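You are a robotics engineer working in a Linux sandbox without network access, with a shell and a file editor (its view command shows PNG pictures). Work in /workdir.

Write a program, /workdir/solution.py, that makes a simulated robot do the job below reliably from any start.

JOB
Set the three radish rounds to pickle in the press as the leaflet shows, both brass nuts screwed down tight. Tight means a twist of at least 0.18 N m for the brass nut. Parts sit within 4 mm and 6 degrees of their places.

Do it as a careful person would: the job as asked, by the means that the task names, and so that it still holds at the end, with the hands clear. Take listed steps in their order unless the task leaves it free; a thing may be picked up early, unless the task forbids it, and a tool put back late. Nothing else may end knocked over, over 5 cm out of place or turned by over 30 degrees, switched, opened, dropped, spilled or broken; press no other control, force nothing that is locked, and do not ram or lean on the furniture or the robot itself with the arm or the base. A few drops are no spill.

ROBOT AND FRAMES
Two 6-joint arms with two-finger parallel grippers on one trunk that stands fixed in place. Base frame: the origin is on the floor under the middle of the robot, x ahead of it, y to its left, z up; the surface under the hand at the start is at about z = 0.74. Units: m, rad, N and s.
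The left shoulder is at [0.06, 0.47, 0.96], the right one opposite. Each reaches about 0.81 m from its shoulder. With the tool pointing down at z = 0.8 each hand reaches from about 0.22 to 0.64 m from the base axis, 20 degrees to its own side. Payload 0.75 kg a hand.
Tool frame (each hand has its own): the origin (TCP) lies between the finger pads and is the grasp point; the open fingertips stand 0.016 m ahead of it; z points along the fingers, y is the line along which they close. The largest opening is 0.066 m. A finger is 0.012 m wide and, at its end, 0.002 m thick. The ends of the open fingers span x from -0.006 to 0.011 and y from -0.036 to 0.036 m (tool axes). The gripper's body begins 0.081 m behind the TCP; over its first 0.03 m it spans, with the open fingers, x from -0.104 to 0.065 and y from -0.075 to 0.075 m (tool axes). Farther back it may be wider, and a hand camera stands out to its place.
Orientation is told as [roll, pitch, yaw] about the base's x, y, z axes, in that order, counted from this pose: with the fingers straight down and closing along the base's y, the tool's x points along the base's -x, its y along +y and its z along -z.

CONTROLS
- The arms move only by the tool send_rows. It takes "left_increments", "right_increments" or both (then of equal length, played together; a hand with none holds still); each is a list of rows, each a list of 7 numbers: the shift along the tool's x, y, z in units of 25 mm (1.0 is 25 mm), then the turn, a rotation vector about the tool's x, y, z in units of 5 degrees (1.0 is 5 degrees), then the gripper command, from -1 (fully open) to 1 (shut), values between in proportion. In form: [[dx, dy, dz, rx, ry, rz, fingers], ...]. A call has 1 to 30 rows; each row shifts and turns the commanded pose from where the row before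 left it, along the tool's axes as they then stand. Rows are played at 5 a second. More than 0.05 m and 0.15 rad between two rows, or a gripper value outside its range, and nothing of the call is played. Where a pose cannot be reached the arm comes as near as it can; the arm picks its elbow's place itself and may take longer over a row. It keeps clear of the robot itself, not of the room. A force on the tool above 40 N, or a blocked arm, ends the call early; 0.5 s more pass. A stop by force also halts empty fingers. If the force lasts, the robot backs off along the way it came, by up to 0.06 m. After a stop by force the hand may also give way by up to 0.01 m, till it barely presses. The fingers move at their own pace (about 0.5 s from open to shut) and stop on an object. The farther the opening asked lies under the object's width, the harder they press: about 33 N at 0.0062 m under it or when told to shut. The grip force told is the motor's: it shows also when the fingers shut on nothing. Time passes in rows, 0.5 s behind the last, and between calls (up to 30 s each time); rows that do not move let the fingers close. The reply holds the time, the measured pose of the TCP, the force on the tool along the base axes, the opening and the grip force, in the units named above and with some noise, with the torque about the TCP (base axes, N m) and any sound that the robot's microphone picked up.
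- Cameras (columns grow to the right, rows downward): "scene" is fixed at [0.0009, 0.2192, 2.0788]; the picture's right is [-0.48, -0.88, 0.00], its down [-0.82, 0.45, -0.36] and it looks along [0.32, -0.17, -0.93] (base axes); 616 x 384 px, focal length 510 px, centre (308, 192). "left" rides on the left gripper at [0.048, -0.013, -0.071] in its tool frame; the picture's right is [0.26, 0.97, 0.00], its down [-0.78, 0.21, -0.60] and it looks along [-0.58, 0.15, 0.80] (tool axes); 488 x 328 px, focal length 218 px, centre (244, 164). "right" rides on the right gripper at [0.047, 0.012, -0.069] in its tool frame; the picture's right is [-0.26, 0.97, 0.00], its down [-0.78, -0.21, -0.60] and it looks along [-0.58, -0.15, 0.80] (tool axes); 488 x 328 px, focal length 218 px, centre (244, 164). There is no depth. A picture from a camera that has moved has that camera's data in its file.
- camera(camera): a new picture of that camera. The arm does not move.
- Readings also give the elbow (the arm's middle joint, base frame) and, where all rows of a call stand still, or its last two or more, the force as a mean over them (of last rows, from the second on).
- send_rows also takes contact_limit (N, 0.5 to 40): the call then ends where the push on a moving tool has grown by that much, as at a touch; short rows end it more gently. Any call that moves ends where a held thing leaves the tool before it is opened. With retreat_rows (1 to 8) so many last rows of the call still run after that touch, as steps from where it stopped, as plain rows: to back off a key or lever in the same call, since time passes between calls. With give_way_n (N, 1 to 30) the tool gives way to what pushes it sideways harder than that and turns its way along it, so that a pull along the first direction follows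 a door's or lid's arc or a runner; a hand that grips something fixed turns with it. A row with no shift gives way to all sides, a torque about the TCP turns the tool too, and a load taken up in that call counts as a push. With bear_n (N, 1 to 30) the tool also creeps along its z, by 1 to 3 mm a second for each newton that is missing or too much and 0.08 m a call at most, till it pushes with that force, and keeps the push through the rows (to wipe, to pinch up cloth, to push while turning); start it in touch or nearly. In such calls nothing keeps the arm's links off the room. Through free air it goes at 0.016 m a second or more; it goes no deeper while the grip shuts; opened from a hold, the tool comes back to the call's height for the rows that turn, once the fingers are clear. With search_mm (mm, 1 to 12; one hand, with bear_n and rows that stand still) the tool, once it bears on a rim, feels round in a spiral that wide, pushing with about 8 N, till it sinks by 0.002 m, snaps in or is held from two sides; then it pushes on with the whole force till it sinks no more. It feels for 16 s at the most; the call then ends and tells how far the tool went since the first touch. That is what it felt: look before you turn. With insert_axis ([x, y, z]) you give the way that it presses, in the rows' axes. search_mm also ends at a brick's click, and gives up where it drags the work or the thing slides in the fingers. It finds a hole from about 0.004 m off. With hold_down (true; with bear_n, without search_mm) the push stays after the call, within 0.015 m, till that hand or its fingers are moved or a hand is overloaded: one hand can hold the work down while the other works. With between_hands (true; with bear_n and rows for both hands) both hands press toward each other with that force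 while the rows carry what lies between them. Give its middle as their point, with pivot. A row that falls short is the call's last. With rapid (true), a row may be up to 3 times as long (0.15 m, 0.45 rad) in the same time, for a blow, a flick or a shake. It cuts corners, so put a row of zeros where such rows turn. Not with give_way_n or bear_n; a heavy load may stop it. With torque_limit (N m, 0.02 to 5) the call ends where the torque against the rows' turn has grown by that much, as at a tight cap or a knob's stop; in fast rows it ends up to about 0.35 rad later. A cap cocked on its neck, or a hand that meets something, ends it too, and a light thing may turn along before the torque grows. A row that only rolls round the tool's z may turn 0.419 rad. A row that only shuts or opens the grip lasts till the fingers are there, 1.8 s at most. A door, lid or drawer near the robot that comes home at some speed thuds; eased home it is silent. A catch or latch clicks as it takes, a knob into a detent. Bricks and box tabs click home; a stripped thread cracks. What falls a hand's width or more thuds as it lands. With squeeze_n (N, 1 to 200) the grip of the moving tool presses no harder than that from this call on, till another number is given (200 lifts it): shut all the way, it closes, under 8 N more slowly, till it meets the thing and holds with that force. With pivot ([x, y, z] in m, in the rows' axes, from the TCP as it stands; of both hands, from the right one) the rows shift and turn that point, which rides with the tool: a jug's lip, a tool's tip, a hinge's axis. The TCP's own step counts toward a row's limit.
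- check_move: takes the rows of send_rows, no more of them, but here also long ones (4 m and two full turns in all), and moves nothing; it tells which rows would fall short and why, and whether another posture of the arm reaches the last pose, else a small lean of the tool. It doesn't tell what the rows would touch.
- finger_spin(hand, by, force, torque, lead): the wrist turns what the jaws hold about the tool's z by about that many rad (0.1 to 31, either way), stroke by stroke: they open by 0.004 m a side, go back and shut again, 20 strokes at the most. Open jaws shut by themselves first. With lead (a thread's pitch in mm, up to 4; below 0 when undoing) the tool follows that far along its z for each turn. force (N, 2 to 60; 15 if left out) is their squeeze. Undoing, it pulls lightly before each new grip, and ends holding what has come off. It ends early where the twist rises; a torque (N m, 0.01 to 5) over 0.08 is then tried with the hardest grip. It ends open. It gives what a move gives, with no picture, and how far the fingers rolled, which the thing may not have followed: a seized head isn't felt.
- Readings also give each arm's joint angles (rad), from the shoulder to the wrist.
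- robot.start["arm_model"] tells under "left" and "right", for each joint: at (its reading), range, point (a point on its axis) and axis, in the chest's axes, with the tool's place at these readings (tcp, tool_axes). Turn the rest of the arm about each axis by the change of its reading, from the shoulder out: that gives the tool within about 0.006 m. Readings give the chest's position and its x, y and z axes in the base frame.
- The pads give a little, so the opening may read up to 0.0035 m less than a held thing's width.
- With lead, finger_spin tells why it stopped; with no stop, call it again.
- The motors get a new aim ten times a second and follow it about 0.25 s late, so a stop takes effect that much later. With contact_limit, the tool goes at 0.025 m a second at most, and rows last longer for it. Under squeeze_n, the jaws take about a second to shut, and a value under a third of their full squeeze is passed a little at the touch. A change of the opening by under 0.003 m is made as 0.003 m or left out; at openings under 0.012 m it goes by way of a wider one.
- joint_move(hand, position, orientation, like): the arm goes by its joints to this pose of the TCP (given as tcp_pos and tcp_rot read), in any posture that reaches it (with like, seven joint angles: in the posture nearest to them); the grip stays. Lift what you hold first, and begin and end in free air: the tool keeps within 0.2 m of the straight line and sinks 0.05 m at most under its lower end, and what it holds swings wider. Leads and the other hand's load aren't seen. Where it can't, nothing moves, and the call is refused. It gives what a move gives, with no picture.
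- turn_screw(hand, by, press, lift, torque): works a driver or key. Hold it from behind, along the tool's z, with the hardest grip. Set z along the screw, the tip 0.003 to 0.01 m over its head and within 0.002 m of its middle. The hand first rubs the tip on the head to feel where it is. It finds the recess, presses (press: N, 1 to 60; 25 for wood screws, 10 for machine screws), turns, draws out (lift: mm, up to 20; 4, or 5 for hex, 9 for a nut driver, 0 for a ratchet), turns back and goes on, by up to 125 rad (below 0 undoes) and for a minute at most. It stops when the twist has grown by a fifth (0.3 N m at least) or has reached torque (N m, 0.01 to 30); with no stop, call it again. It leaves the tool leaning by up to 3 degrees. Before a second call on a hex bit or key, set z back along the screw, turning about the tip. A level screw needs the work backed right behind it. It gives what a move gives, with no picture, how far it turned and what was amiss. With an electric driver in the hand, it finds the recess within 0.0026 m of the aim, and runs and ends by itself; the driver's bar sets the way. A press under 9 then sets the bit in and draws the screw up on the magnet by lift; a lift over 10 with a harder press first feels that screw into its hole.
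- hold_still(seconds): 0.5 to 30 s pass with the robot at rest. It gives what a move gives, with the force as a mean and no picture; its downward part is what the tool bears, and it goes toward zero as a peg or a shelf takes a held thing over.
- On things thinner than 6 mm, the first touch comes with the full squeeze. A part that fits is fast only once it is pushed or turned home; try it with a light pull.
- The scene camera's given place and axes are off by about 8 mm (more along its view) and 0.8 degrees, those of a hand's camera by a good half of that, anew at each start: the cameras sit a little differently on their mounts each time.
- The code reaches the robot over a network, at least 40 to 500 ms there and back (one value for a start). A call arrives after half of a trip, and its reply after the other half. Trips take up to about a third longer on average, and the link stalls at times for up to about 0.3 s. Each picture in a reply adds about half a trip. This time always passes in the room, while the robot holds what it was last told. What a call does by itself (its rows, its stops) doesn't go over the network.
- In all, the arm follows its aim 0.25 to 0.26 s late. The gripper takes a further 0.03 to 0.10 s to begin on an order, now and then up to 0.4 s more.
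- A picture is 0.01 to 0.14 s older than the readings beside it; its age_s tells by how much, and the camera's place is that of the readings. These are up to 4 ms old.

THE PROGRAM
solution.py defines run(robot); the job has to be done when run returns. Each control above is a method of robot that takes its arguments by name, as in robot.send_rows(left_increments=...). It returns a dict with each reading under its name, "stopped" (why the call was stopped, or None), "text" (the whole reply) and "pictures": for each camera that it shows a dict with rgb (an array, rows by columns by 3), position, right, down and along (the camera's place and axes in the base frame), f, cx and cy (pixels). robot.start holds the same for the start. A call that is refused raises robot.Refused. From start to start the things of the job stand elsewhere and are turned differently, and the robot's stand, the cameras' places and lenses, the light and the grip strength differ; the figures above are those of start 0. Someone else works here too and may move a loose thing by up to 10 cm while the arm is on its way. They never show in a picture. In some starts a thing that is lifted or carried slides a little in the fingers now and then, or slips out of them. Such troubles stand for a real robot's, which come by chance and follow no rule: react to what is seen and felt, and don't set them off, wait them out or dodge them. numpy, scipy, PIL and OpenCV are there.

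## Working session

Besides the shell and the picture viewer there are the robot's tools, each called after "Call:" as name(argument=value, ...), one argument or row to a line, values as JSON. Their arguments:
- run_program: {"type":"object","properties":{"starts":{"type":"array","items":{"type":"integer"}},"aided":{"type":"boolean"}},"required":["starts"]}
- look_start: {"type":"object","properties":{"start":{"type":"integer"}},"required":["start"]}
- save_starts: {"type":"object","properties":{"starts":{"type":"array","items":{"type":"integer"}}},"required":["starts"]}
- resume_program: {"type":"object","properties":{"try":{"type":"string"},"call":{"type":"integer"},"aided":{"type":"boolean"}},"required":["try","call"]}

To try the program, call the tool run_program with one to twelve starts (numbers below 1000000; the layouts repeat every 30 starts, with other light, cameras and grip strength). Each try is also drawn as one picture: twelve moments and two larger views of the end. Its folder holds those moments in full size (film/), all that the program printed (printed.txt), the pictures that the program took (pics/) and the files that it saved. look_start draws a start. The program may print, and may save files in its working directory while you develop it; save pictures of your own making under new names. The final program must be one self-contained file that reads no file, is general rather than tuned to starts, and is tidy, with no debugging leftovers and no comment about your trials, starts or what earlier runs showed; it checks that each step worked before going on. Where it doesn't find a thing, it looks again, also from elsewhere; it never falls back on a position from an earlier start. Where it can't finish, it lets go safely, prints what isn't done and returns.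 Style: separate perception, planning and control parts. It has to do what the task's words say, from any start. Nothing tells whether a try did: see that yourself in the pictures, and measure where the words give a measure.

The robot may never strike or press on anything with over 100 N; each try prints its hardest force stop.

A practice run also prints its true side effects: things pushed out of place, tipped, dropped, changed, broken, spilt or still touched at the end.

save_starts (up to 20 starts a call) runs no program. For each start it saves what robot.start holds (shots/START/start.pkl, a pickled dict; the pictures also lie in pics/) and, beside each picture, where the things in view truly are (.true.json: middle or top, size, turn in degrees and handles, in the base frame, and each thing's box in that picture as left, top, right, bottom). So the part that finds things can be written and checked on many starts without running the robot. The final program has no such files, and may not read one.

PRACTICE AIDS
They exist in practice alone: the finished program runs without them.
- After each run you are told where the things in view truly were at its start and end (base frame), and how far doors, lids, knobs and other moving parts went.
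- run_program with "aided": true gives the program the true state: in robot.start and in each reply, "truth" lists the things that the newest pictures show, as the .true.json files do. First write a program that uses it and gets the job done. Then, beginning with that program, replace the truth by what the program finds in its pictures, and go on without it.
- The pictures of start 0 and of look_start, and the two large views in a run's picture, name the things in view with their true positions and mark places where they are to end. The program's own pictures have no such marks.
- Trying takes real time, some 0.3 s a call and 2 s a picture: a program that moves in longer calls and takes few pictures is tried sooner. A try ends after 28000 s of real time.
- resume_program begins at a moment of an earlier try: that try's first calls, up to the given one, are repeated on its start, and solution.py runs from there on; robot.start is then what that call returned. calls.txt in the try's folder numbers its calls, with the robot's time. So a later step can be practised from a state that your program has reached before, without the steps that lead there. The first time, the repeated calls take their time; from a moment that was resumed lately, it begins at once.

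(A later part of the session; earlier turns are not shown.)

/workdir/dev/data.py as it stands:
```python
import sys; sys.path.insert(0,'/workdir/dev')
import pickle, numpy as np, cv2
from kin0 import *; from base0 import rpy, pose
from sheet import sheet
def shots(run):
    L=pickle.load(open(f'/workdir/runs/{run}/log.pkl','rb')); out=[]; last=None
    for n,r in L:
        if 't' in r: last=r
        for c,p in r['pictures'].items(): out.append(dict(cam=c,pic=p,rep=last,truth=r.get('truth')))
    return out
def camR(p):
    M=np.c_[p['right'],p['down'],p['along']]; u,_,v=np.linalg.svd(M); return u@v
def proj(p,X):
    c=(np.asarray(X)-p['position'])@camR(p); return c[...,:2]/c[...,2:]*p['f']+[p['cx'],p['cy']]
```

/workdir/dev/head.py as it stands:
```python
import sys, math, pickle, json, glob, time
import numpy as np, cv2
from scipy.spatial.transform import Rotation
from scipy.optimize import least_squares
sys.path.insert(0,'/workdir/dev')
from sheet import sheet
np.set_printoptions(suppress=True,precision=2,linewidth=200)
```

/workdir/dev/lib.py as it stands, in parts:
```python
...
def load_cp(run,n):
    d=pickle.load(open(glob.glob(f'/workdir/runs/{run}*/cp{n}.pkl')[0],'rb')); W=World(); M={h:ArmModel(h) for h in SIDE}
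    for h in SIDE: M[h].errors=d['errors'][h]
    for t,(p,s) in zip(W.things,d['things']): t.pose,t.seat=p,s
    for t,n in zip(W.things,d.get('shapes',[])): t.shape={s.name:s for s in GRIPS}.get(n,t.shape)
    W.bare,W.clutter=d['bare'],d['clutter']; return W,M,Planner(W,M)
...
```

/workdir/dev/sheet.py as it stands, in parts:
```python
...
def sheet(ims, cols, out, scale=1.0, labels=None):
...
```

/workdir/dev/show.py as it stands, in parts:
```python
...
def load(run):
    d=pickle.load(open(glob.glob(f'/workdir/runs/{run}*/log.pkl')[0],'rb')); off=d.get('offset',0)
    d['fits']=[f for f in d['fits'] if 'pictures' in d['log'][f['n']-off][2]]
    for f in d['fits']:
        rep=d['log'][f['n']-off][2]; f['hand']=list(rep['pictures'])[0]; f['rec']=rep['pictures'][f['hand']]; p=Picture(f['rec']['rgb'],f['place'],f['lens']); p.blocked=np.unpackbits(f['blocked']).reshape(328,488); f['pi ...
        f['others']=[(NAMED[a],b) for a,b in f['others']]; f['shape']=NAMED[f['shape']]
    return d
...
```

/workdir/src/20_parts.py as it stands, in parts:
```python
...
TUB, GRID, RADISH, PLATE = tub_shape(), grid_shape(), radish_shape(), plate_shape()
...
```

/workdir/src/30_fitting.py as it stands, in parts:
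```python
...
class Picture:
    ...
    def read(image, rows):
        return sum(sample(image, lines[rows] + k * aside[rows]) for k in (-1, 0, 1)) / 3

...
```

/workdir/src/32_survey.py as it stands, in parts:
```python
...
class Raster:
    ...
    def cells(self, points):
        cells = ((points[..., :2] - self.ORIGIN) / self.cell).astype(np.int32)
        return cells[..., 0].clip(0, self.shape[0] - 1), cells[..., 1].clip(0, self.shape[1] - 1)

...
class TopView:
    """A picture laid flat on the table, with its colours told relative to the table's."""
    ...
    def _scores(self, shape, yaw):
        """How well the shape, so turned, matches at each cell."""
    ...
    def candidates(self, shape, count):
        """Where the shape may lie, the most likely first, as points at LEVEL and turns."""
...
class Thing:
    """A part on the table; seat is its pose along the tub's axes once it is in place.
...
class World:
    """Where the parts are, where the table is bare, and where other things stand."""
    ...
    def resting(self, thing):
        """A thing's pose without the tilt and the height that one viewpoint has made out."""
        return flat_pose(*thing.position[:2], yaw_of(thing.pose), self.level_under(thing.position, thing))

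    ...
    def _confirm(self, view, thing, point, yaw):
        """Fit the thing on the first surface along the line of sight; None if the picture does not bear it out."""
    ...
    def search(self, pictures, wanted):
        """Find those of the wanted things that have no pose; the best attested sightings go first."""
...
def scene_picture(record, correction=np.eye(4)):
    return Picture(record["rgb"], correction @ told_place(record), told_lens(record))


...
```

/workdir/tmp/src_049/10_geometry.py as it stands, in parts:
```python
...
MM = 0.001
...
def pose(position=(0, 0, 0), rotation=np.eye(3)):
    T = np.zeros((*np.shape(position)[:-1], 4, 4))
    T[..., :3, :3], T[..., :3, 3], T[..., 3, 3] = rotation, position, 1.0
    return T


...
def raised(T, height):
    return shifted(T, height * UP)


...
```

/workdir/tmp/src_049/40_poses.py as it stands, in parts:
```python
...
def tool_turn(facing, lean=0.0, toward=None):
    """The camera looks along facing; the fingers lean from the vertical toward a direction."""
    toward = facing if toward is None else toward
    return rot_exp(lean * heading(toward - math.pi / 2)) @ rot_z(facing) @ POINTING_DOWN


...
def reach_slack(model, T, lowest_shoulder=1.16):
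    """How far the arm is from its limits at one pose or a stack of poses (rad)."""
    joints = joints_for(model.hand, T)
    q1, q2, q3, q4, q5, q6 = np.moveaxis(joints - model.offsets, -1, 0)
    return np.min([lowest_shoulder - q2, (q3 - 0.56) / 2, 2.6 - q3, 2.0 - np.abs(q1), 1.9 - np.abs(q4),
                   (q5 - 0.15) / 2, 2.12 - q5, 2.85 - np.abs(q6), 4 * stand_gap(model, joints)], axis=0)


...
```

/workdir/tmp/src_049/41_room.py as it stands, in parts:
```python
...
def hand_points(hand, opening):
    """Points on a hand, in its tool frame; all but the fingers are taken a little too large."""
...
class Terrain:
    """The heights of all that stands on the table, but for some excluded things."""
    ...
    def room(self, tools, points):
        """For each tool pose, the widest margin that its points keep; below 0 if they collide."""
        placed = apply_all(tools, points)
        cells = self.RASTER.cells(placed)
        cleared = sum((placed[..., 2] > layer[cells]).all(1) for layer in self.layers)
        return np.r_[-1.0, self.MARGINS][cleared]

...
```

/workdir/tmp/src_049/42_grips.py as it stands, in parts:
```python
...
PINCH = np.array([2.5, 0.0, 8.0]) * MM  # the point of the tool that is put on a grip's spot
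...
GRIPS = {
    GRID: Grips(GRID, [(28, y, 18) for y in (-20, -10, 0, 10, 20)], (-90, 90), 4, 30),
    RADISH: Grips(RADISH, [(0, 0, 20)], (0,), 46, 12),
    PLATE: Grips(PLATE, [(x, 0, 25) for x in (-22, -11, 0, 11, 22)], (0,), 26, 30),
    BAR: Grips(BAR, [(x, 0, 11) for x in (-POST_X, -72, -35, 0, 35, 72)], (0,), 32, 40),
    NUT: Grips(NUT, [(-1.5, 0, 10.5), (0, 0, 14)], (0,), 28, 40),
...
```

```bash
cd /workdir; cat src/43_planner.py
```

```text
# ======================================================================================
# Planning: the next move that brings a part nearer to its seat
# ======================================================================================

# The hand takes the thing at thing.pose @ turn @ grip and lets it go at target @ grip.
Carry = namedtuple("Carry", "merit thing hand grip turn opening target seat")
Tightening, Tipping = namedtuple("Tightening", Carry._fields), namedtuple("Tipping", Carry._fields)
Option = namedtuple("Option", "merit turn")
Slide = namedtuple("Slide", "thing hand press shift")
Centring = namedtuple("Centring", "thing hand press seat")
Drag = namedtuple("Drag", "hand post grip shift")

TUB_REACH = (0.475, 0.008)  # no farther ahead and aside, each hand gets straight over its post
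BOARD_LEEWAY = 0.028


def flood(regions, source):
    """Steps from the source cell to each cell, where each step keeps within one of the regions."""
    steps = np.full(regions[0].shape, np.inf)
    steps[source] = 0
    for count in range(1, sum(steps.shape)):
        kernel = cv2.getStructuringElement(cv2.MORPH_CROSS if count % 2 else cv2.MORPH_RECT, (3, 3))
        for region in regions:
            front = cv2.dilate((region & (steps < count)).astype(np.uint8), kernel) > 0
            steps[front & region & np.isinf(steps)] = count
    return steps


def upright(T):
    return flat_pose(*T[:2, 3], yaw_of(T), T[2, 3])


def widened(points, margin):
    return np.vstack([points + offset for offset in circle(2 * margin, 8)[0]])


class Planner:
    """Chooses hands, grips and stopovers by the reach and the room that they leave."""

    def __init__(self, world, models):
        self.world, self.models = world, models
        self.random = np.random.default_rng(0)
        self.board_moved = False  # it is eased aside once at the most
        self.tub_rest, self.tub_moves = None, 0  # where the tub was last left, and the moves since
        self.mishaps = {hand: [] for hand in SIDE}  # tool poses at which a step has failed

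    def _rate(self, hand, terrain, tools, opening, rise=0.05):
        """Merit of each tool pose, by the reach and the room that it leaves."""
        model = self.models[hand]
        slack = np.minimum(reach_slack(model, tools), reach_slack(model, raised(tools, rise)))
        room = np.full(slack.shape, -1.0)
        room[slack > 0] = terrain.room(tools[slack > 0], hand_points(hand, opening))
        merits = np.minimum(slack / 0.08, 1) + 0.1 * slack + 14 * np.sqrt(np.abs(room))
        return np.where(room < 0, -np.inf, merits - self._distrust(hand, tools))

    def _merits(self, hand, terrain, shape, T, opening, rise=0.05):
        """Merit of each grip (rows) at each turn that leaves the thing the same (columns)."""
        grips = GRIPS[shape]
        tools = (T @ grips.turns)[None] @ grips.poses[:, None]
        return self._rate(hand, terrain, tools, opening, rise) - grips.costs[:, None] / 2

    def _distrust(self, hand, tools):
        """How often steps have failed at or over these tool poses."""
        return sum((np.linalg.norm((tools - failed)[..., :2, 3], axis=-1) < 0.012) * 0.7 *
                   (np.linalg.norm((tools - failed)[..., :3, :3], axis=(-1, -2)) < 0.17)
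                   for failed in self.mishaps[hand])

    def _options(self, terrain, shape, T, opening, rise=0.05, styles=True):
        """For each hand and grip: its merit at the best of those turns, and that turn."""
        merits = np.array([self._merits(hand, terrain, shape, T, opening, rise) for hand in SIDE])
        return Option(np.where(styles, merits.max(2), -np.inf), merits.argmax(2))

    def _seat_options(self, terrain, seat):
        return self._options(terrain, seat.shape, self.world.tub.pose @ seat.pose,
                             GRIPS[seat.shape].width + 0.002, seat.entry + 0.005, seat.styles)

    def _pick_options(self, terrain, thing):
        """Open wide where there is room, else narrowly."""
        found = []
        for gap, cost in ((0.016, 0.0), (0.007, 0.6)):
            opening = GRIPS[thing.shape].width + gap
            option = self._options(terrain, thing.shape, self.world.resting(thing), opening)
            found.append((Option(option.merit - cost, option.turn), opening))
        return found

    @staticmethod
    def _pairing(first, second):
        """Merits of holding on from one pose to the other; the worse end counts the more."""
        return np.minimum(first.merit, second.merit) + (first.merit + second.merit) / 2

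    def _carry(self, thing, picks, place, target, seat=None):
        grips, carries = GRIPS[thing.shape], []
        for pick, opening in picks:
            merits = self._pairing(pick, place)
            best = np.unravel_index(merits.argmax(), merits.shape)
            carries.append(Carry(merits[best], thing, list(SIDE)[best[0]], grips.poses[best[1]],
                                 grips.turns[pick.turn[best]], opening,
                                 target @ grips.turns[place.turn[best]], seat))
        return self._best(carries)

    @staticmethod
    def _best(carries):
        return max((c for c in carries if c and c.merit > -np.inf), key=lambda c: c.merit, default=None)

    def direct(self, thing, seat):
        terrain = Terrain(self.world, thing)
        return self._carry(thing, self._pick_options(terrain, thing), self._seat_options(terrain, seat),
                           self.world.tub.pose @ seat.pose, seat)

    def _free_spots(self, terrain, thing):
        """Poses on the table or the board at which the thing would lie well clear of all else."""
        places = list(itertools.product(np.arange(0.24, 0.64, 0.015), np.arange(-0.4, 0.41, 0.015)))
        yaws = np.arange(0, thing.shape.symmetry or 0.1, math.pi / 8)
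        spots = []
        for level, margin in ((TABLE_Z, 0.016), (TABLE_Z + BOARD.size[2], 0.008)):
            poses = np.array([flat_pose(x, y, yaw, level) for x, y in places for yaw in yaws])
            spots += list(poses[terrain.crowding(thing.shape, poses, margin) == 0])
        return np.reshape(spots, (-1, 4, 4))[self.random.permutation(len(spots))[:300]]

    def _turned_spots(self, terrain, thing):
        """Free spots, each at all the turns that leave the thing the same."""
        spots = (self._free_spots(terrain, thing)[:, None] @ GRIPS[thing.shape].turns).reshape(-1, 4, 4)
        if not len(spots):
            raise Setback(f"there is no free spot for the {thing.shape.name}")
        return spots

    def stopover(self, thing, seat=None, keep_off=None):
        """A carry to a free spot: one from which the seat is reached, or one off the given points."""
        terrain, shape = Terrain(self.world, thing), thing.shape
        if keep_off is not None:
            terrain.reserve(keep_off)
        picks = self._pick_options(terrain, thing)
        if not any(np.isfinite(pick.merit).any() for pick, _ in picks):
            return None
        onward, carries = seat and self._seat_options(terrain, seat), []
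        for spot in self._free_spots(terrain, thing):
            place = self._options(terrain, shape, spot, picks[0][1])
            carry = self._carry(thing, picks, place, spot)
            if carry:
                legs = sorted((carry.merit, self._pairing(place, onward if seat else place).max()))
                way = np.linalg.norm(spot[:3, 3] - thing.position)
                carries.append(carry._replace(merit=0.8 * legs[0] + 0.2 * legs[1] - way - 0.8))
        return self._best(carries)

    def righting(self, nut):
        """Tip a toppled nut toward its foot; where the hand cannot lean so far, carry it into the open."""
        terrain, grips, steepest = Terrain(self.world, nut), GRIPS[nut.shape], len(LEANS) - 1
        spots, moves = self.random.permutation(self._turned_spots(terrain, nut))[:900], []
        for (pick, opening), (k, hand) in itertools.product(self._pick_options(terrain, nut), enumerate(SIDE)):
            roomy = np.min([self._rate(hand, terrain, spots @ T @ grips.poses[steepest], grips.width + 0.016)
                            for T in (np.eye(4), tipped(nut.shape))], axis=0)
            spot = spots[roomy.argmax()]
            merits = pick.merit[k] + roomy.max() + self._rate(hand, terrain, spot @ grips.poses, opening)
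            merits[steepest] += 3
            style = merits.argmax()
            moves.append((Tipping if style == steepest else Carry)(
                merits[style], nut, hand, grips.poses[style], grips.turns[pick.turn[k, style]], opening, spot, None))
        return self._best(moves)

    def rest_for(self, arm):
        """A free spot nearby on which the hand can put down its load, as it now holds it."""
        thing, grips = arm.load, GRIPS[arm.load.shape]
        terrain = Terrain(self.world, thing)
        spots = self._turned_spots(terrain, thing)
        tools = spots @ inverse(arm.hold)
        slack = np.minimum(reach_slack(arm.model, tools), reach_slack(arm.model, raised(tools, 0.05)))
        room = terrain.room(raised(tools, 0.004), hand_points(arm.hand, grips.width + 0.016))
        ways = np.linalg.norm((tools - arm.tool)[:, :3], axis=(1, 2))
        merits = np.minimum(slack, 0.08) * 20 + 2 * np.sign(room) + 80 * room.clip(0) - 0.3 * ways
        return spots[np.argmax(merits - self._distrust(arm.hand, tools))]

    def _presses(self, thing, shifts, passable):
        """Ways to put shut fingertips on top of the thing, and at which shifts each is feasible."""
        shape, presses, feasible = thing.shape, [], []
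        around = Terrain(self.world, thing)
        itself = Terrain(self.world, *(t for t in self.world.things if t is not thing))
        spots = np.array(list(itertools.product((0, -1, 1), (0, -1, 1), (0,))), float)
        spots = (spots if shape.symmetry else unit(spots)) * (shape.size / 2 - 0.011)
        for spot, (lean, swing), hand in itertools.product(spots, np.radians(PRESS_STYLES), SIDE):
            point = apply(thing.pose, spot + shape.top_at(spot) * UP)
            R = tool_turn(bearing(hand, point) + swing, lean, bearing(hand, point))
            press = pose(point - R @ [PINCH[0], 0, FINGERTIP], R)
            press = raised(press, np.abs(R[2, :2]) @ [0.0065, 0.0022])
            if itself.room(raised(press, 0.003)[None], hand_points(hand, 0.0)) > 0:
                tools, model = shifted(press, shifts), self.models[hand]
                fine = passable & (reach_slack(model, raised(tools, -0.012), 1.205) > 0.005)
                fine &= reach_slack(model, raised(tools, 0.03)) > 0
                fine[fine] = around.room(raised(tools[fine], 0.003), hand_points(hand, 0.0)) >= 0.004
                presses.append((hand, press))
                feasible.append(fine)
        return presses, np.array(feasible)

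    def slide(self, thing, seat):
        """A straight slide toward the nearest place at which the thing can be picked up, best for good."""
        terrain, shape, half = Terrain(self.world, thing), thing.shape, 26
        here, cells = (half, half), np.dstack(np.indices((2 * half + 1,) * 2))
        shifts = (cells - here) @ np.eye(2, 3) * 0.01
        poses = shifted(flat_pose(*thing.position[:2], yaw_of(thing.pose)), shifts)
        crowding = terrain.crowding(shape, poses.reshape(-1, 4, 4), 0.008).reshape(poses.shape[:2])
        presses, feasible = self._presses(thing, shifts, crowding <= crowding[here] + 0.5)
        regions = [feasible[[hand == other for other, _ in presses]].any(0) for hand in SIDE]
        way, onward = flood(regions, here), self._seat_options(terrain, seat)
        merits = np.full(way.shape, -np.inf)
        for cell in map(tuple, cells[np.isfinite(way) & (crowding == 0) & (cells.sum(2) % 2 == 0)]):
            pick = self._options(terrain, shape, poses[cell], GRIPS[shape].width + 0.016)
            merits[cell] = max(self._pairing(pick, onward).max(), 2 * pick.merit.max() - 2.5) - 0.04 * way[cell]
        if np.isinf(merits.max()):
            return None
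        rest = flood(regions, np.unravel_index(merits.argmax(), merits.shape))
        for cell in sorted(map(tuple, cells[rest < rest[here] - 1]), key=lambda c: rest[c] + 0.3 * way[c]):
            rows, columns = np.round(np.linspace(here, cell, 2 * half)).astype(int).T
            for k in np.flatnonzero(feasible[:, rows, columns].all(1)):
                return Slide(thing, *presses[k], shifts[cell])
        return None

    def unblock(self, thing):
        """A carry that takes a loose neighbour away from the thing."""
        around = widened(apply(thing.pose, thing.shape.corners), 0.09)
        for other in self.world.loose_within(around, thing):
            carry = self.stopover(other, keep_off=around)
            if carry:
                return carry
        return None

    def candidates(self, seat):
        """The parts that may go on a seat; of two nuts, the one on the stud or on its side."""
        loose = [t for t in self.world.things if t.kind is seat.shape and t.pose is not None
                 and not any(fills(t, other) for other in SEATS)]
        if seat.shape is NUT:
            side = (self.world.tub.pose[:3, :3] @ seat.pose[:3, 3])[1]
            return sorted(loose, key=lambda t: (t.seat is not None, side * t.position[1]))[-1:]
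        return loose

    def toward(self, seat):
        """The best move toward putting a part on the seat."""
        things = self.candidates(seat)
        if not things:
            return None
        if things[0].shape is not seat.shape:
            return self.righting(things[0]) or self.slide(things[0], seat) or self.unblock(things[0])
        direct = self._best(self.direct(t, seat) for t in things if t.stopovers > 1 or not self.world.leans(t))
        if direct and direct.merit > 2.8:
            return direct
        if np.isinf(self._seat_options(Terrain(self.world), seat).merit.max()):
            return None
        return (self._best([direct, *(self.stopover(thing, seat) for thing in things)])
                or next(filter(None, (self.slide(thing, seat) for thing in things)), None)
                or self.unblock(things[0]))

    def _tub_place(self, tub):
        """The place for the tub between the arms, and how far the board keeps it from there."""
        posts = np.array([(tub @ post)[:2, 3] for post in POST_PLACES])
        posts[:, 0] = np.minimum(posts[:, 0], TUB_REACH[0])
        place = flat_pose(posts[:, 0].mean(), np.clip(tub[1, 3], -TUB_REACH[1], TUB_REACH[1]),
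                          math.atan2(*(posts[1] - posts[0])[::-1]), tub[2, 3])
        terrain = Terrain(self.world, *(t for t in self.world.things if t is not self.world.board))
        allowed = terrain.crowding(TUB, tub[None], 0.006)[0] + 0.5
        for short in np.arange(0, 0.08, 0.004):
            lane = np.array([blend(tub, shifted(place, [short, 0, 0]), k / 5) for k in range(1, 6)])
            if terrain.crowding(TUB, lane, 0.006).max() <= allowed:
                return lane[-1], short
        return place, 0.0

    def _short_slide(self, thing, shift):
        """The first hand and press that take the thing so far, if there is one."""
        presses, feasible = self._presses(thing, np.linspace(0, shift, 4), np.ones(4, bool))
        return next((press for press, fine in zip(presses, feasible) if fine.all()), None)

    def _board_slide(self, distance):
        shift = np.array([-min(distance, BOARD_LEEWAY), 0, 0])
        way = self._short_slide(self.world.board, shift)
        return way and Slide(self.world.board, *way, shift)

    def _stray_move(self, thing):
        """A move that brings a round, which lies astray in the tub, to the nearest open bay."""
        shifts = [((self.world.tub.pose @ seat.pose - thing.pose)[:3, 3] * [1, 1, 0], seat)
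                  for seat in open_seats(self.world) if seat.shape is RADISH]
        shift, seat = min(shifts, key=lambda pair: np.linalg.norm(pair[0]))
        way = self._short_slide(thing, shift)
        return Centring(thing, *way, seat) if way else self.direct(thing, seat)

    def _tub_move(self):
        """The next move that brings the tub within easy reach of both arms; None once it is."""
        tub = self.world.tub
        place, short = self._tub_place(upright(tub.pose))
        if short > 0.01 and self.world.board.pose is not None and not self.board_moved:
            self.board_moved = True
            return self._board_slide(short + 0.004) or self._tub_move()
        if max(np.linalg.norm(((place - tub.pose) @ post)[:2, 3]) for post in POST_PLACES) < 0.009:
            return None
        lane = np.vstack([apply(T, TUB.footprints[0]) for T in (tub.pose, place)])
        for thing in self.world.loose_within(lane, tub):
            carry = self.stopover(thing, keep_off=widened(lane, 0.02))
            if carry:
                return carry
        with_tub, without = Terrain(self.world), Terrain(self.world, tub)
        grips, drags = GRIPS[POST], []
        for post, hand in itertools.product(POST_PLACES, SIDE):
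            start = upright(tub.pose) @ post
            shift = (place @ post - start)[:3, 3]
            merits = np.minimum(self._merits(hand, with_tub, POST, start, grips.width + 0.016),
                                self._merits(hand, without, POST, shifted(start, shift), grips.width))
            style, turn = np.unravel_index(merits.argmax(), merits.shape)
            pulling = shift @ unit(start[:3, 3] - tub.position)
            if merits.max() > -np.inf and np.linalg.norm(shift) > 0.005:
                drags.append((pulling + np.linalg.norm(shift) + 0.001 * merits.max(),
                              Drag(hand, post, grips.turns[turn] @ grips.poses[style], shift)))
        return max(drags, key=lambda drag: drag[0])[1] if drags else None

    def next_move(self, seat):
        """First the tub is brought near, and the nuts out from behind it before it is built up."""
        tub = self.world.tub
        for thing in self.world.things:
            if thing.pose is not None and thing.seat is None:
                self.world.lay_flat(thing)
        if self.tub_rest is None or np.abs(apply(tub.pose - self.tub_rest, TUB.corners)).max() > 0.015:
            move = self._tub_move() if self.tub_moves < 8 else None
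            if move:
                self.tub_moves += 1
                return move
            self.tub_rest, self.tub_moves = tub.pose, 0
        for thing in self.candidates(seat):
            if seat.shape is RADISH and self.world.in_tub(thing):
                return self._stray_move(thing)
            if seat.shape is NUT and thing.seat is not None:
                carry = self.direct(thing, seat)
                return carry and Tightening(*carry)
        for nut_seat in NUT_SEATS if seat is PLATE_SEAT else ():
            move = self.toward(nut_seat)
            if move and (isinstance(move, Slide) or move.seat is None) and move.thing.stopovers < 2:
                return move
        return self.toward(seat)
```

```bash
cd /workdir; python dev/trace.py 052_start30 214 227 | cut -c1-200; python dev/show.py 052_start30 "[214,437]" 1.9; awk -F'[][ ]' '$2>=415' runs/052_start30/dev.txt | cut -c1-175 | head -20; grep -h "SLIDE radish" runs/0[345]*/dev.txt | sort | uniq | grep -v "671\.[0-9] -75"
```

```text
215 r 1 daim [0 0 0 0 0 0] dq [ -1   0  -1  13  -7 -16] lag [ -6  -8 -20   2   2  -3] [662.6 -82.6 796.7] F [-3 -2  1] 
216 r 3 daim [  4  16  -6   0 -12   4] dq [ -1  19 -12   0   2   0] lag [ -1 -11 -14   2 -12   1] [662.6 -83.4 788. ] F [-4 -3  2] 
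217 r 3 daim [ -1  16  -4  11 -14 -16] dq [  0  14  -5   4 -17  -2] lag [ -1  -9 -13   9  -8 -13] [663.7 -82.7 783. ] F [-2 -2  1] 
218 r 3 daim [  0  18  -5   4 -11  -5] dq [  0  15  -3  -6 -15   5] lag [ -2  -6 -15  19  -5 -22] [663.9 -82.7 775.9] F [-2 -1  2] 
219 r 3 daim [ 0 19 -8 -2 -9  6] dq [  1   7  -3   5 -23   0] lag [ -2   6 -20  12   9 -16] [665.6 -80.6 775.6] F [-3 -2  5] 
220 r 2 daim [  1 -27  10  -1 -15   5] dq [ 0  1 -4  7  3 -6] lag [ -1 -23  -6   4  -8  -4] [665.8 -80.2 775.9] F [2 2 0] 
221 r 3 daim [ 0 28 -4 -9 17  5] dq [  0  -1   6 -12  -8   7] lag [ -1   6 -16   7  17  -5] [666.2 -80.9 775.7] F [0 0 6] 
222 r 8 daim [ -21 -194  370  109 -194 -125] dq [ -14 -149  357   66 -171  -77] lag [ -8 -40  -3  50  -7 -54] [ 627.8 -114.9  759.9] F [ 5  3 -2] 
223 r 2 daim [  6  20  -7 -39   1  43] dq [ -1  -1   4  41 -10 -44] lag [ -1 -19 -14 -30   4  33] [ 628.  -114.6  760.3] F [2 1 0] 
224 r 2 daim [ -1  -1   4  41 -10 -44] dq [ 0  0  0 -2  0 -2] lag [ -1 -20 -10  13  -5  -9] [ 628.  -114.8  760.3] F [0 0 0] 
225 r 7 daim [   0 -119   30  -50   83   49] dq [   1 -102   28  -32   82   33] lag [ -2 -37  -9  -5  -4   8] [ 625.9 -115.1  805.2] F [ 3  2 -3] 
226 r 25 daim [-1114 -1233   727   -69  1340  -476] dq [-1114 -1254   718   -76  1334  -467] lag [ -2 -16   0   1   2  -1] [ 272.1 -601.7 1051.9] F [ 2 -1  0] 
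227 r 0 daim [ 6 16  6 -5  4  9] dq [-1  0 10  1  2 -1] lag [ 5  0 -3 -4  4  9] [ 269.9 -600.5 1048.9] F [0 0 2] 
[415 787s] SLIDE radish round right 47 [671.1 -75.9] [-30. -30.]
[418 800s]    fit radis 0.89/61 [-3.9 -2.4  0.3] [-0.  -0.1  0.5] err [ 4.2  0.7 -0.2] yaw 0.0 tilt 0.1/0
[419 802s]    settle r 0 [ 1.8 -0.8 -4. ]  
[420 802s]    fit radis 0.85/57 [-0.7  0.2 -1. ] [-0.1 -0.2 -0. ] err [ 3.5  0.9 -1.3] yaw 0.0 tilt 0.4/0
[421 804s]    fingers 0 -> 0.0 25.1
[426 810s]    descend r 5 [ 3.5 13.4 -1.4] [-0.   0.1  0. ]  0.6/0 0.6/1 0.2/3 3.1/5
[434 826s] CARRY radish round right lean 40 merit 3.1 [ 642.6 -101.6] -> [375. 110.]
[437 838s]    fit radis 0.34/18 [ 0.  -3.6 -5.1] [-0.1  0.  -0. ] err [ 12.5  -1.7 -17.6] yaw 0.0 tilt 0.1/90
[437 838s] SETBACK the radish round is not where it was
[442 849s] planner.next_move(seat)
IndexError: too many indices for array: array is 0-dimensional, but 2 were indexed
[178 331s] SLIDE radish round left 0 [417.4 492.7] [-100.  -20.]
[214 444s] SLIDE radish round left 0 [437.4 421. ] [-10. -30.]
[224 382s] SLIDE radish round right 47 [669.6 -76.6] [-30. -30.]
[243 413s] SLIDE radish round right 40 [668.5 -78.3] [-30. -30.]
```

View /workdir/tmp/a.png

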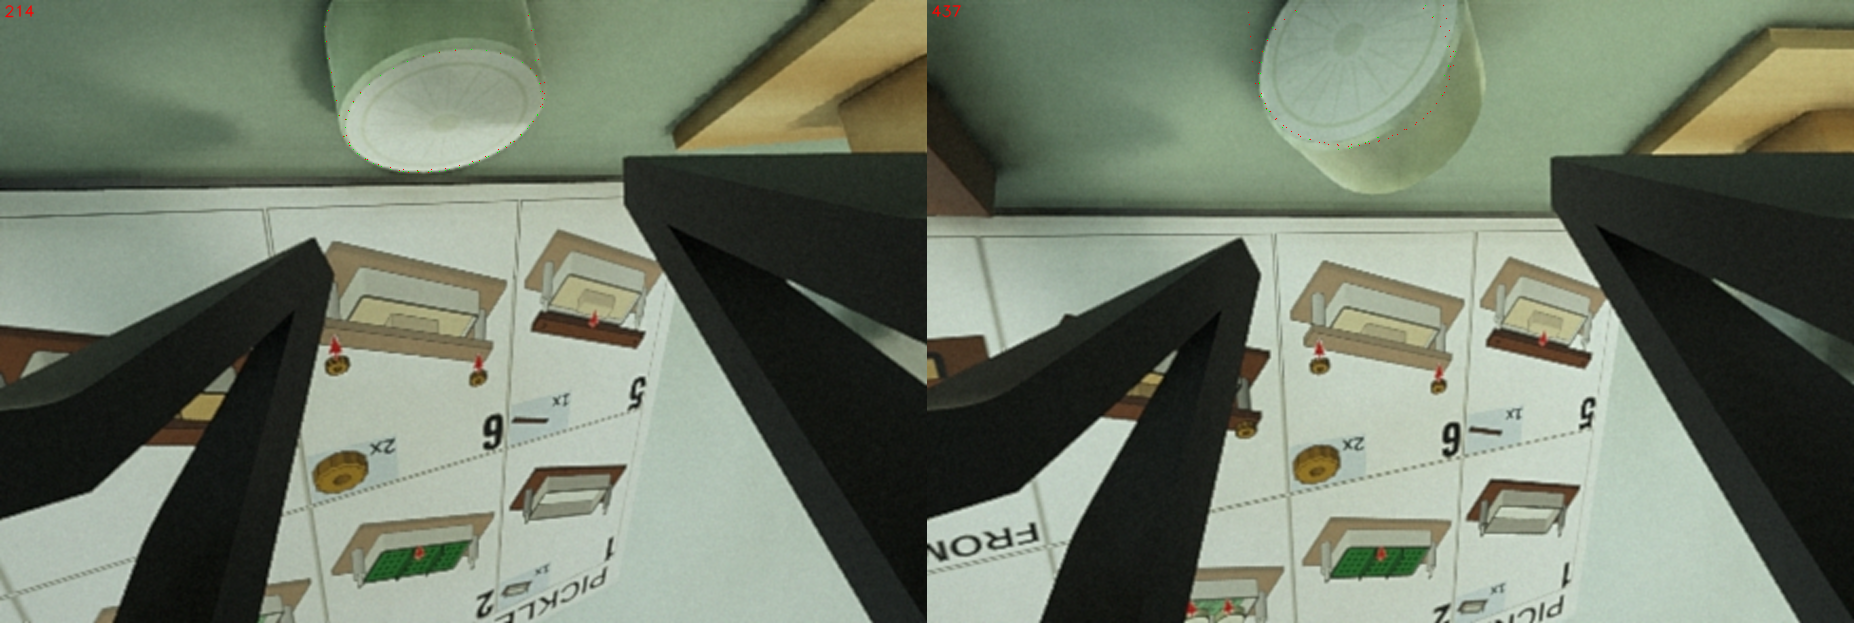

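```bash
cd /workdir; cat src/40_poses.py; sed -n 1,75p src/41_room.py; cat > dev/q1.py <<'E'
exec(open('/workdir/dev/lib.py').read())
W,M,P=load_cp('052_start30',210); th=[t for t in W.radishes if t.seat is None][0]; print(th.position); ter=Terrain(W,th); T=W.resting(th)
for spot in ((0,0,20),(-5,0,20),(-5,0,22)):
  for lean in (35,40,45,50,55):
    R=tool_turn(0,math.radians(lean)); g=pose(np.array(spot)*MM-R@PINCH,R); tools=T@GRIPS[RADISH].turns@g; m=M['right']
    s=reach_slack(m,tools); s2=reach_slack(m,tools,1.205); s3=reach_slack(m,raised(tools,.05)); s4=reach_slack(m,raised(tools,.03)); k=s2.argmax(); ks=[(k+j)%24 for j in (-2,-1,0,1,2)]
    print(spot,lean,'slack',s[ks]*1e3,s2[k]*1e3//1,s3[k]*1e3//1,s4[k]*1e3//1,'room',ter.room(tools[ks],hand_points('right',.062))*1e3)
E
python dev/q1.py
```

```text
# ======================================================================================
# Planning: poses that a hand can reach
# ======================================================================================

def bearing(hand, point):
    """Direction of a point as seen from the shoulder."""
    return math.atan2(*(point[:2] - SHOULDER[hand][:2])[::-1])


def tool_turn(facing, lean=0.0, toward=None):
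    """The camera looks along facing; the fingers lean from the vertical toward a direction."""
    toward = facing if toward is None else toward
    return rot_exp(lean * heading(toward - math.pi / 2)) @ rot_z(facing) @ POINTING_DOWN


def stand_gap(model, joints):
    """How far the hand keeps from the robot's stand at these true joint angles."""
    middles = apply_all(forward(model.hand, joints - model.offsets), HAND_BALLS[:, :3])
    return (np.maximum(middles[..., 0] - STAND_FRONT, middles[..., 2] - STAND_TOP) - HAND_BALLS[:, 3]).min(-1)


def reach_slack(model, T, lowest_shoulder=1.16):
    """How far the arm is from its limits at one pose or a stack of poses (rad)."""
    joints = joints_for(model.hand, T)
    q1, q2, q3, q4, q5, q6 = np.moveaxis(joints - model.offsets, -1, 0)
    return np.min([lowest_shoulder - q2, (q3 - 0.56) / 2, 2.6 - q3, 2.0 - np.abs(q1), 1.9 - np.abs(q4),
                   (q5 - 0.15) / 2, 2.12 - q5, 2.85 - np.abs(q6), 4 * stand_gap(model, joints)], axis=0)


def within_reach(model, T):
    """T, drawn back toward the shoulder as far as the elbow needs."""
    while (joints_for(model.hand, T) - model.offsets)[2] < 0.62:
        T = shifted(T, -0.003 * heading(bearing(model.hand, wrist_of(T))))
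    return T


def park_pose(hand):
    position = np.array([0.27, -0.60 * SIDE[hand], 1.05])
    return pose(position, tool_turn(0.0))


def view_pose(hand, point, swing, lean, distance):
    """A tool pose whose camera sees the point beside the fingertips."""
    outward = bearing(hand, point)
    R = tool_turn(outward + SIDE[hand] * swing, lean, outward)
    sight = unit([-0.3, -0.1 * SIDE[hand], 1.0])
    return pose(point - R @ (CAMERA_MOUNT[hand][:3, 3] + distance * sight), R)


def easing(length):
    """Shares of a way that is so many rows long, with the last rows slowing down."""
    left = np.r_[np.arange(math.ceil(length - 0.6) - 1, -1, -1) + 0.6, 0.15]
    return np.r_[1 - left[left < length] / max(length, 1e-6), 1.0]


def straight_path(hand, start, goal, pace):
    step = difference(start, goal)
    length = max(np.linalg.norm(step[:3]) / pace, np.linalg.norm(step[3:]) / (4 * pace))
    return [joints_for(hand, blend(start, goal, share)) for share in easing(length)]


def joint_path(start, goal, pace):
    length = max(np.linalg.norm((goal - start)[:3]) * 0.5 / pace,
                 np.linalg.norm((goal - start)[3:]) / (3.5 * pace))
    return [start + share * (goal - start) for share in easing(length)]


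# ======================================================================================
# Planning: the room that a hand needs
# ======================================================================================

def box_points(low, high, spacing):
    """Points on the faces of a box."""
    axes = [np.linspace(a, b, 2 + int((b - a) / spacing)) for a, b in zip(low, high)]
    points = np.array(list(itertools.product(*axes)))
    return points[((points == low) | (points == high)).any(1)]


@functools.lru_cache(maxsize=None)
def hand_points(hand, opening):
    """Points on a hand, in its tool frame; all but the fingers are taken a little too large."""
    points = []
    for behind_tip in (0, 5, 10, 16, 22, 29, 36, 44, 53, 62, 72):
        flare = max(behind_tip - 44, 0) * 0.4
        for x in np.linspace(-4 - 0.172 * behind_tip - flare, 9 + 0.243 * behind_tip + flare / 4, 4):
            for y in opening / MM / 2 + np.array([0, min(1.7 + 0.455 * behind_tip, 24)]):
                points += [(x, y, 16 - behind_tip), (x, -y, 16 - behind_tip)]
    camera_y = CAMERA_MOUNT[hand][1, 3] / MM
    rail = box_points((-32, -79, -100), (32, 79, -66), 13)
    camera = box_points((34, camera_y - 16, -100), (66, camera_y + 16, -54), 13)
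    housing = box_points((-119, -29, -139), (-32, 29, -80), 15)
    wrist = [circle(84, 14)[0] - depth * UP for depth in range(115, 220, 20)]
    return np.vstack([points, rail, camera, housing, *wrist]) * MM


def underside_points(shape):
    half = shape.size / 2
    if not shape.symmetry:
        return np.vstack([circle(shape.size[0], 16)[0], circle(half[0], 6)[0]])
    return box_points((-half[0], -half[1], 0), (half[0], half[1], 0), 0.009)


def moving_points(arm):
    """Points on the open hand and under what it holds."""
    points = hand_points(arm.hand, FULL_OPENING)
    return np.vstack([points, apply(arm.hold, underside_points(arm.load.shape))]) if arm.load else points


class Terrain:
    """The heights of all that stands on the table, but for some excluded things."""

    RASTER = Raster(0.001)
    MARGINS = (0.0, 0.002, 0.004, 0.007, 0.012)

    def __init__(self, world, *excluded):
        solids = [apply(T, corners) for shape, T in world.others(*excluded)
                  for corners in shape.footprints]
        heights = np.full(self.RASTER.shape, TABLE_Z, np.float32)
        for corners in sorted(solids, key=lambda corners: corners[:, 2].max()):
            cv2.fillConvexPoly(heights, self.RASTER.hull(corners), corners[:, 2].max())
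        self.heights = np.maximum(heights, self.RASTER.resampled(world.clutter))
        self.bare = self.RASTER.resampled(world.bare) > 0
        self.layers = [cv2.dilate(self.heights, self.RASTER.disc(m)) for m in self.MARGINS]

    def reserve(self, points):
        """Nothing is to be put down within the hull of these points."""
        self.bare = cv2.fillConvexPoly(self.bare.astype(np.uint8), self.RASTER.hull(points), 0) > 0

    def room(self, tools, points):
        """For each tool pose, the widest margin that its points keep; below 0 if they collide."""
        placed = apply_all(tools, points)
        cells = self.RASTER.cells(placed)
        cleared = sum((placed[..., 2] > layer[cells]).all(1) for layer in self.layers)
        return np.r_[-1.0, self.MARGINS][cleared]

    def crowding(self, shape, poses, margin):
        """For each pose of a thing, how much of it lacks this margin of free, level ground."""
        free = (self.bare & (np.abs(self.heights - poses[0, 2, 3]) < 0.003)).astype(np.uint8)
        gaps = cv2.distanceTransform(free, cv2.DIST_L2, 3) * self.RASTER.cell
        cells = self.RASTER.cells(apply_all(poses, underside_points(shape)))
[ 0.67 -0.08  0.74]
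(0, 0, 20) 35 slack [-238.79 -238.6  -238.68 -239.04 -239.67] -194.0 -180.0 -204.0 room [-1000. -1000. -1000. -1000. -1000.]
(0, 0, 20) 40 slack [-268.01 -230.69 -109.7  -147.74 -268.81] -65.0 -15.0 -48.0 room [12. 12. 12. 12.  7.]
(0, 0, 20) 45 slack [-288.75  -93.57  -34.36  -58.88 -227.07] 10.0 64.0 28.0 room [12. 12. 12. 12.  7.]
(0, 0, 20) 50 slack [-269.15  -47.03    3.17  -18.16 -131.39] 48.0 107.0 68.0 room [12. 12. 12. 12.  7.]
(0, 0, 20) 55 slack [ -26.03   -0.89    0.61  -99.52 -332.78] 45.0 93.0 68.0 room [    4.    12.    12.     7. -1000.]
(-5, 0, 20) 35 slack [-238.6  -238.4  -238.49 -238.86 -239.5 ] -194.0 -180.0 -204.0 room [-1000. -1000. -1000. -1000. -1000.]
(-5, 0, 20) 40 slack [-268.4  -141.7   -65.99  -95.64 -269.25] -21.0 27.0 -6.0 room [12. 12. 12. 12.  7.]
(-5, 0, 20) 45 slack [-289.27  -59.37   -5.33  -28.06 -158.58] 39.0 93.0 56.0 room [12. 12. 12. 12.  7.]
(-5, 0, 20) 50 slack [-194.44  -21.29   26.71    6.19  -98.51] 62.0 97.0 81.0 room [12. 12. 12. 12. 12.]
(-5, 0, 20) 55 slack [  -4.29  -10.7    21.56  -74.18 -333.41] 66.0 87.0 78.0 room [    4.     7.     7.    12. -1000.]
(-5, 0, 22) 35 slack [-236.23 -236.05 -236.13 -236.47 -237.08] -192.0 -179.0 -201.0 room [-1000. -1000. -1000. -1000. -1000.]
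(-5, 0, 22) 40 slack [-265.18 -136.79  -61.61  -91.11 -265.98] -17.0 30.0 -3.0 room [12. 12. 12. 12.  7.]
(-5, 0, 22) 45 slack [-286.    -54.8    -0.92  -23.59 -153.22] 44.0 96.0 60.0 room [12. 12. 12. 12.  7.]
(-5, 0, 22) 50 slack [-188.28  -16.65   31.26   10.77  -93.53] 63.0 98.0 83.0 room [12. 12. 12. 12. 12.]
(-5, 0, 22) 55 slack [   0.51   -9.75   26.31  -69.16 -330.18] 69.0 88.0 79.0 room [    4.     7.     7.    12. -1000.]
```

```bash
cd /workdir; ls dev/*.py | tr '\n' ' '; cat > dev/s57.py <<'E'
exec(open('/workdir/dev/lib.py').read())
run=sys.argv[1]; d=pickle.load(open(glob.glob(f'/workdir/runs/{run}*/log.pkl')[0],'rb')); cp=pickle.load(open(sorted(glob.glob(f'/workdir/runs/{run}*/cp*.pkl'))[0],'rb'))
recs=[(i,r['pictures']['scene'],r['truth']) for i,(n,k,r) in enumerate(d['log']) if i and 'scene' in (r.get('pictures') or {})]
print([i for i,_,_ in recs]); ims=[]
for i,rec,tr in [recs[k] for k in eval(sys.argv[2])]:
    pic=scene_picture(rec,cp['correction']); v=TopView(pic); W=World(); W.search([pic],W.things)
    print(i,[(t['centre'][:2]) for t in tr if 'radish' in t['name']])
    for pt,yaw in v.candidates(RADISH,7):
        s=v._scores(RADISH,0)[v.RASTER.cells(pt)]; c=W._confirm(v,Thing(RADISH),pt,yaw); print('  ',pt[:2],round(float(s),2),c and (round(c.support,2),round(c.count)))
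    ims.append(cv2.resize(np.ascontiguousarray(rec['rgb'][:,:,::-1]).astype(np.uint8),None,fx=1.55,fy=1.55,interpolation=cv2.INTER_CUBIC))
    sc=v._scores(RADISH,0); ims.append(cv2.resize(cv2.cvtColor(np.clip(128+250*v.whiteness*v.area,0,255).astype(np.uint8)[::-1,::-1],cv2.COLOR_GRAY2BGR),ims[-1].shape[1::-1]))
    print('  true scores',[round(float(cv2.dilate(sc*v.area,np.ones((7,7)))[v.RASTER.cells(np.array(t['centre']))]),2) for t in tr if 'radish' in t['name']])
sheet(ims,2,'/workdir/tmp/a.png',1,range(len(ims)))
E
python dev/s57.py 052_start57 "(1,-1)"
```

```text
dev/b1.py dev/b2.py dev/base0.py dev/bot1.py dev/c1.py dev/cal.py dev/d1.py dev/data.py dev/design.py dev/dims.py dev/ed.py dev/fing.py dev/fit0.py dev/fmask.py dev/geo.py dev/head.py dev/inj.py dev/inj2.py dev/j1.py dev/k2.py dev/kin0.py dev/lay.py dev/lib.py dev/m1.py dev/m2.py dev/n1.py dev/n2.py dev/n3.py dev/n4.py dev/n4_data.py dev/n5.py dev/p1.py dev/q1.py dev/rec.py dev/refit.py dev/s1.py dev/s2.py dev/s3.py dev/sheet.py dev/show.py dev/sum.py dev/t1.py dev/t2.py dev/t3.py dev/t4.py dev/t5.py dev/t6.py dev/t7.py dev/t8.py dev/taps.py dev/tq.py dev/tq2.py dev/trace.py dev/v1.py dev/v2.py dev/v3.py dev/v4.py dev/v5.py dev/wire.py dev/x1.py [3, 24, 25, 105, 232, 233, 234, 235]
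24 [[0.395, -0.056], [0.304, 0.156], [0.365, -0.147]]
   [ 0.4  -0.06] 1.66 (np.float64(1.01), 72)
   [ 0.37 -0.15] 1.58 (np.float64(0.98), 70)
   [ 0.63 -0.47] 1.54 (np.float64(1.0), 71)
   [0.3  0.16] 1.48 (np.float64(1.06), 76)
   [ 0.46 -0.24] 0.71 None
   [ 0.75 -0.19] 0.67 (np.float64(0.61), 43)
   [ 0.57 -0.63] 0.63 None
  true scores [1.66, 1.48, 1.58]
235 [[0.472, -0.049], [0.304, 0.156], [0.473, 0.007]]
   [0.48 0.01] 2.11 (np.float64(1.04), 74)
   [ 0.48 -0.05] 1.96 (np.float64(0.97), 69)
   [ 0.63 -0.47] 1.54 (np.float64(1.0), 71)
   [0.31 0.16] 1.5 (np.float64(1.06), 76)
   [ 0.46 -0.24] 0.72 None
   [ 0.75 -0.19] 0.66 (np.float64(0.59), 42)
   [ 0.58 -0.63] 0.61 None
  true scores [1.96, 1.5, 2.11]
```

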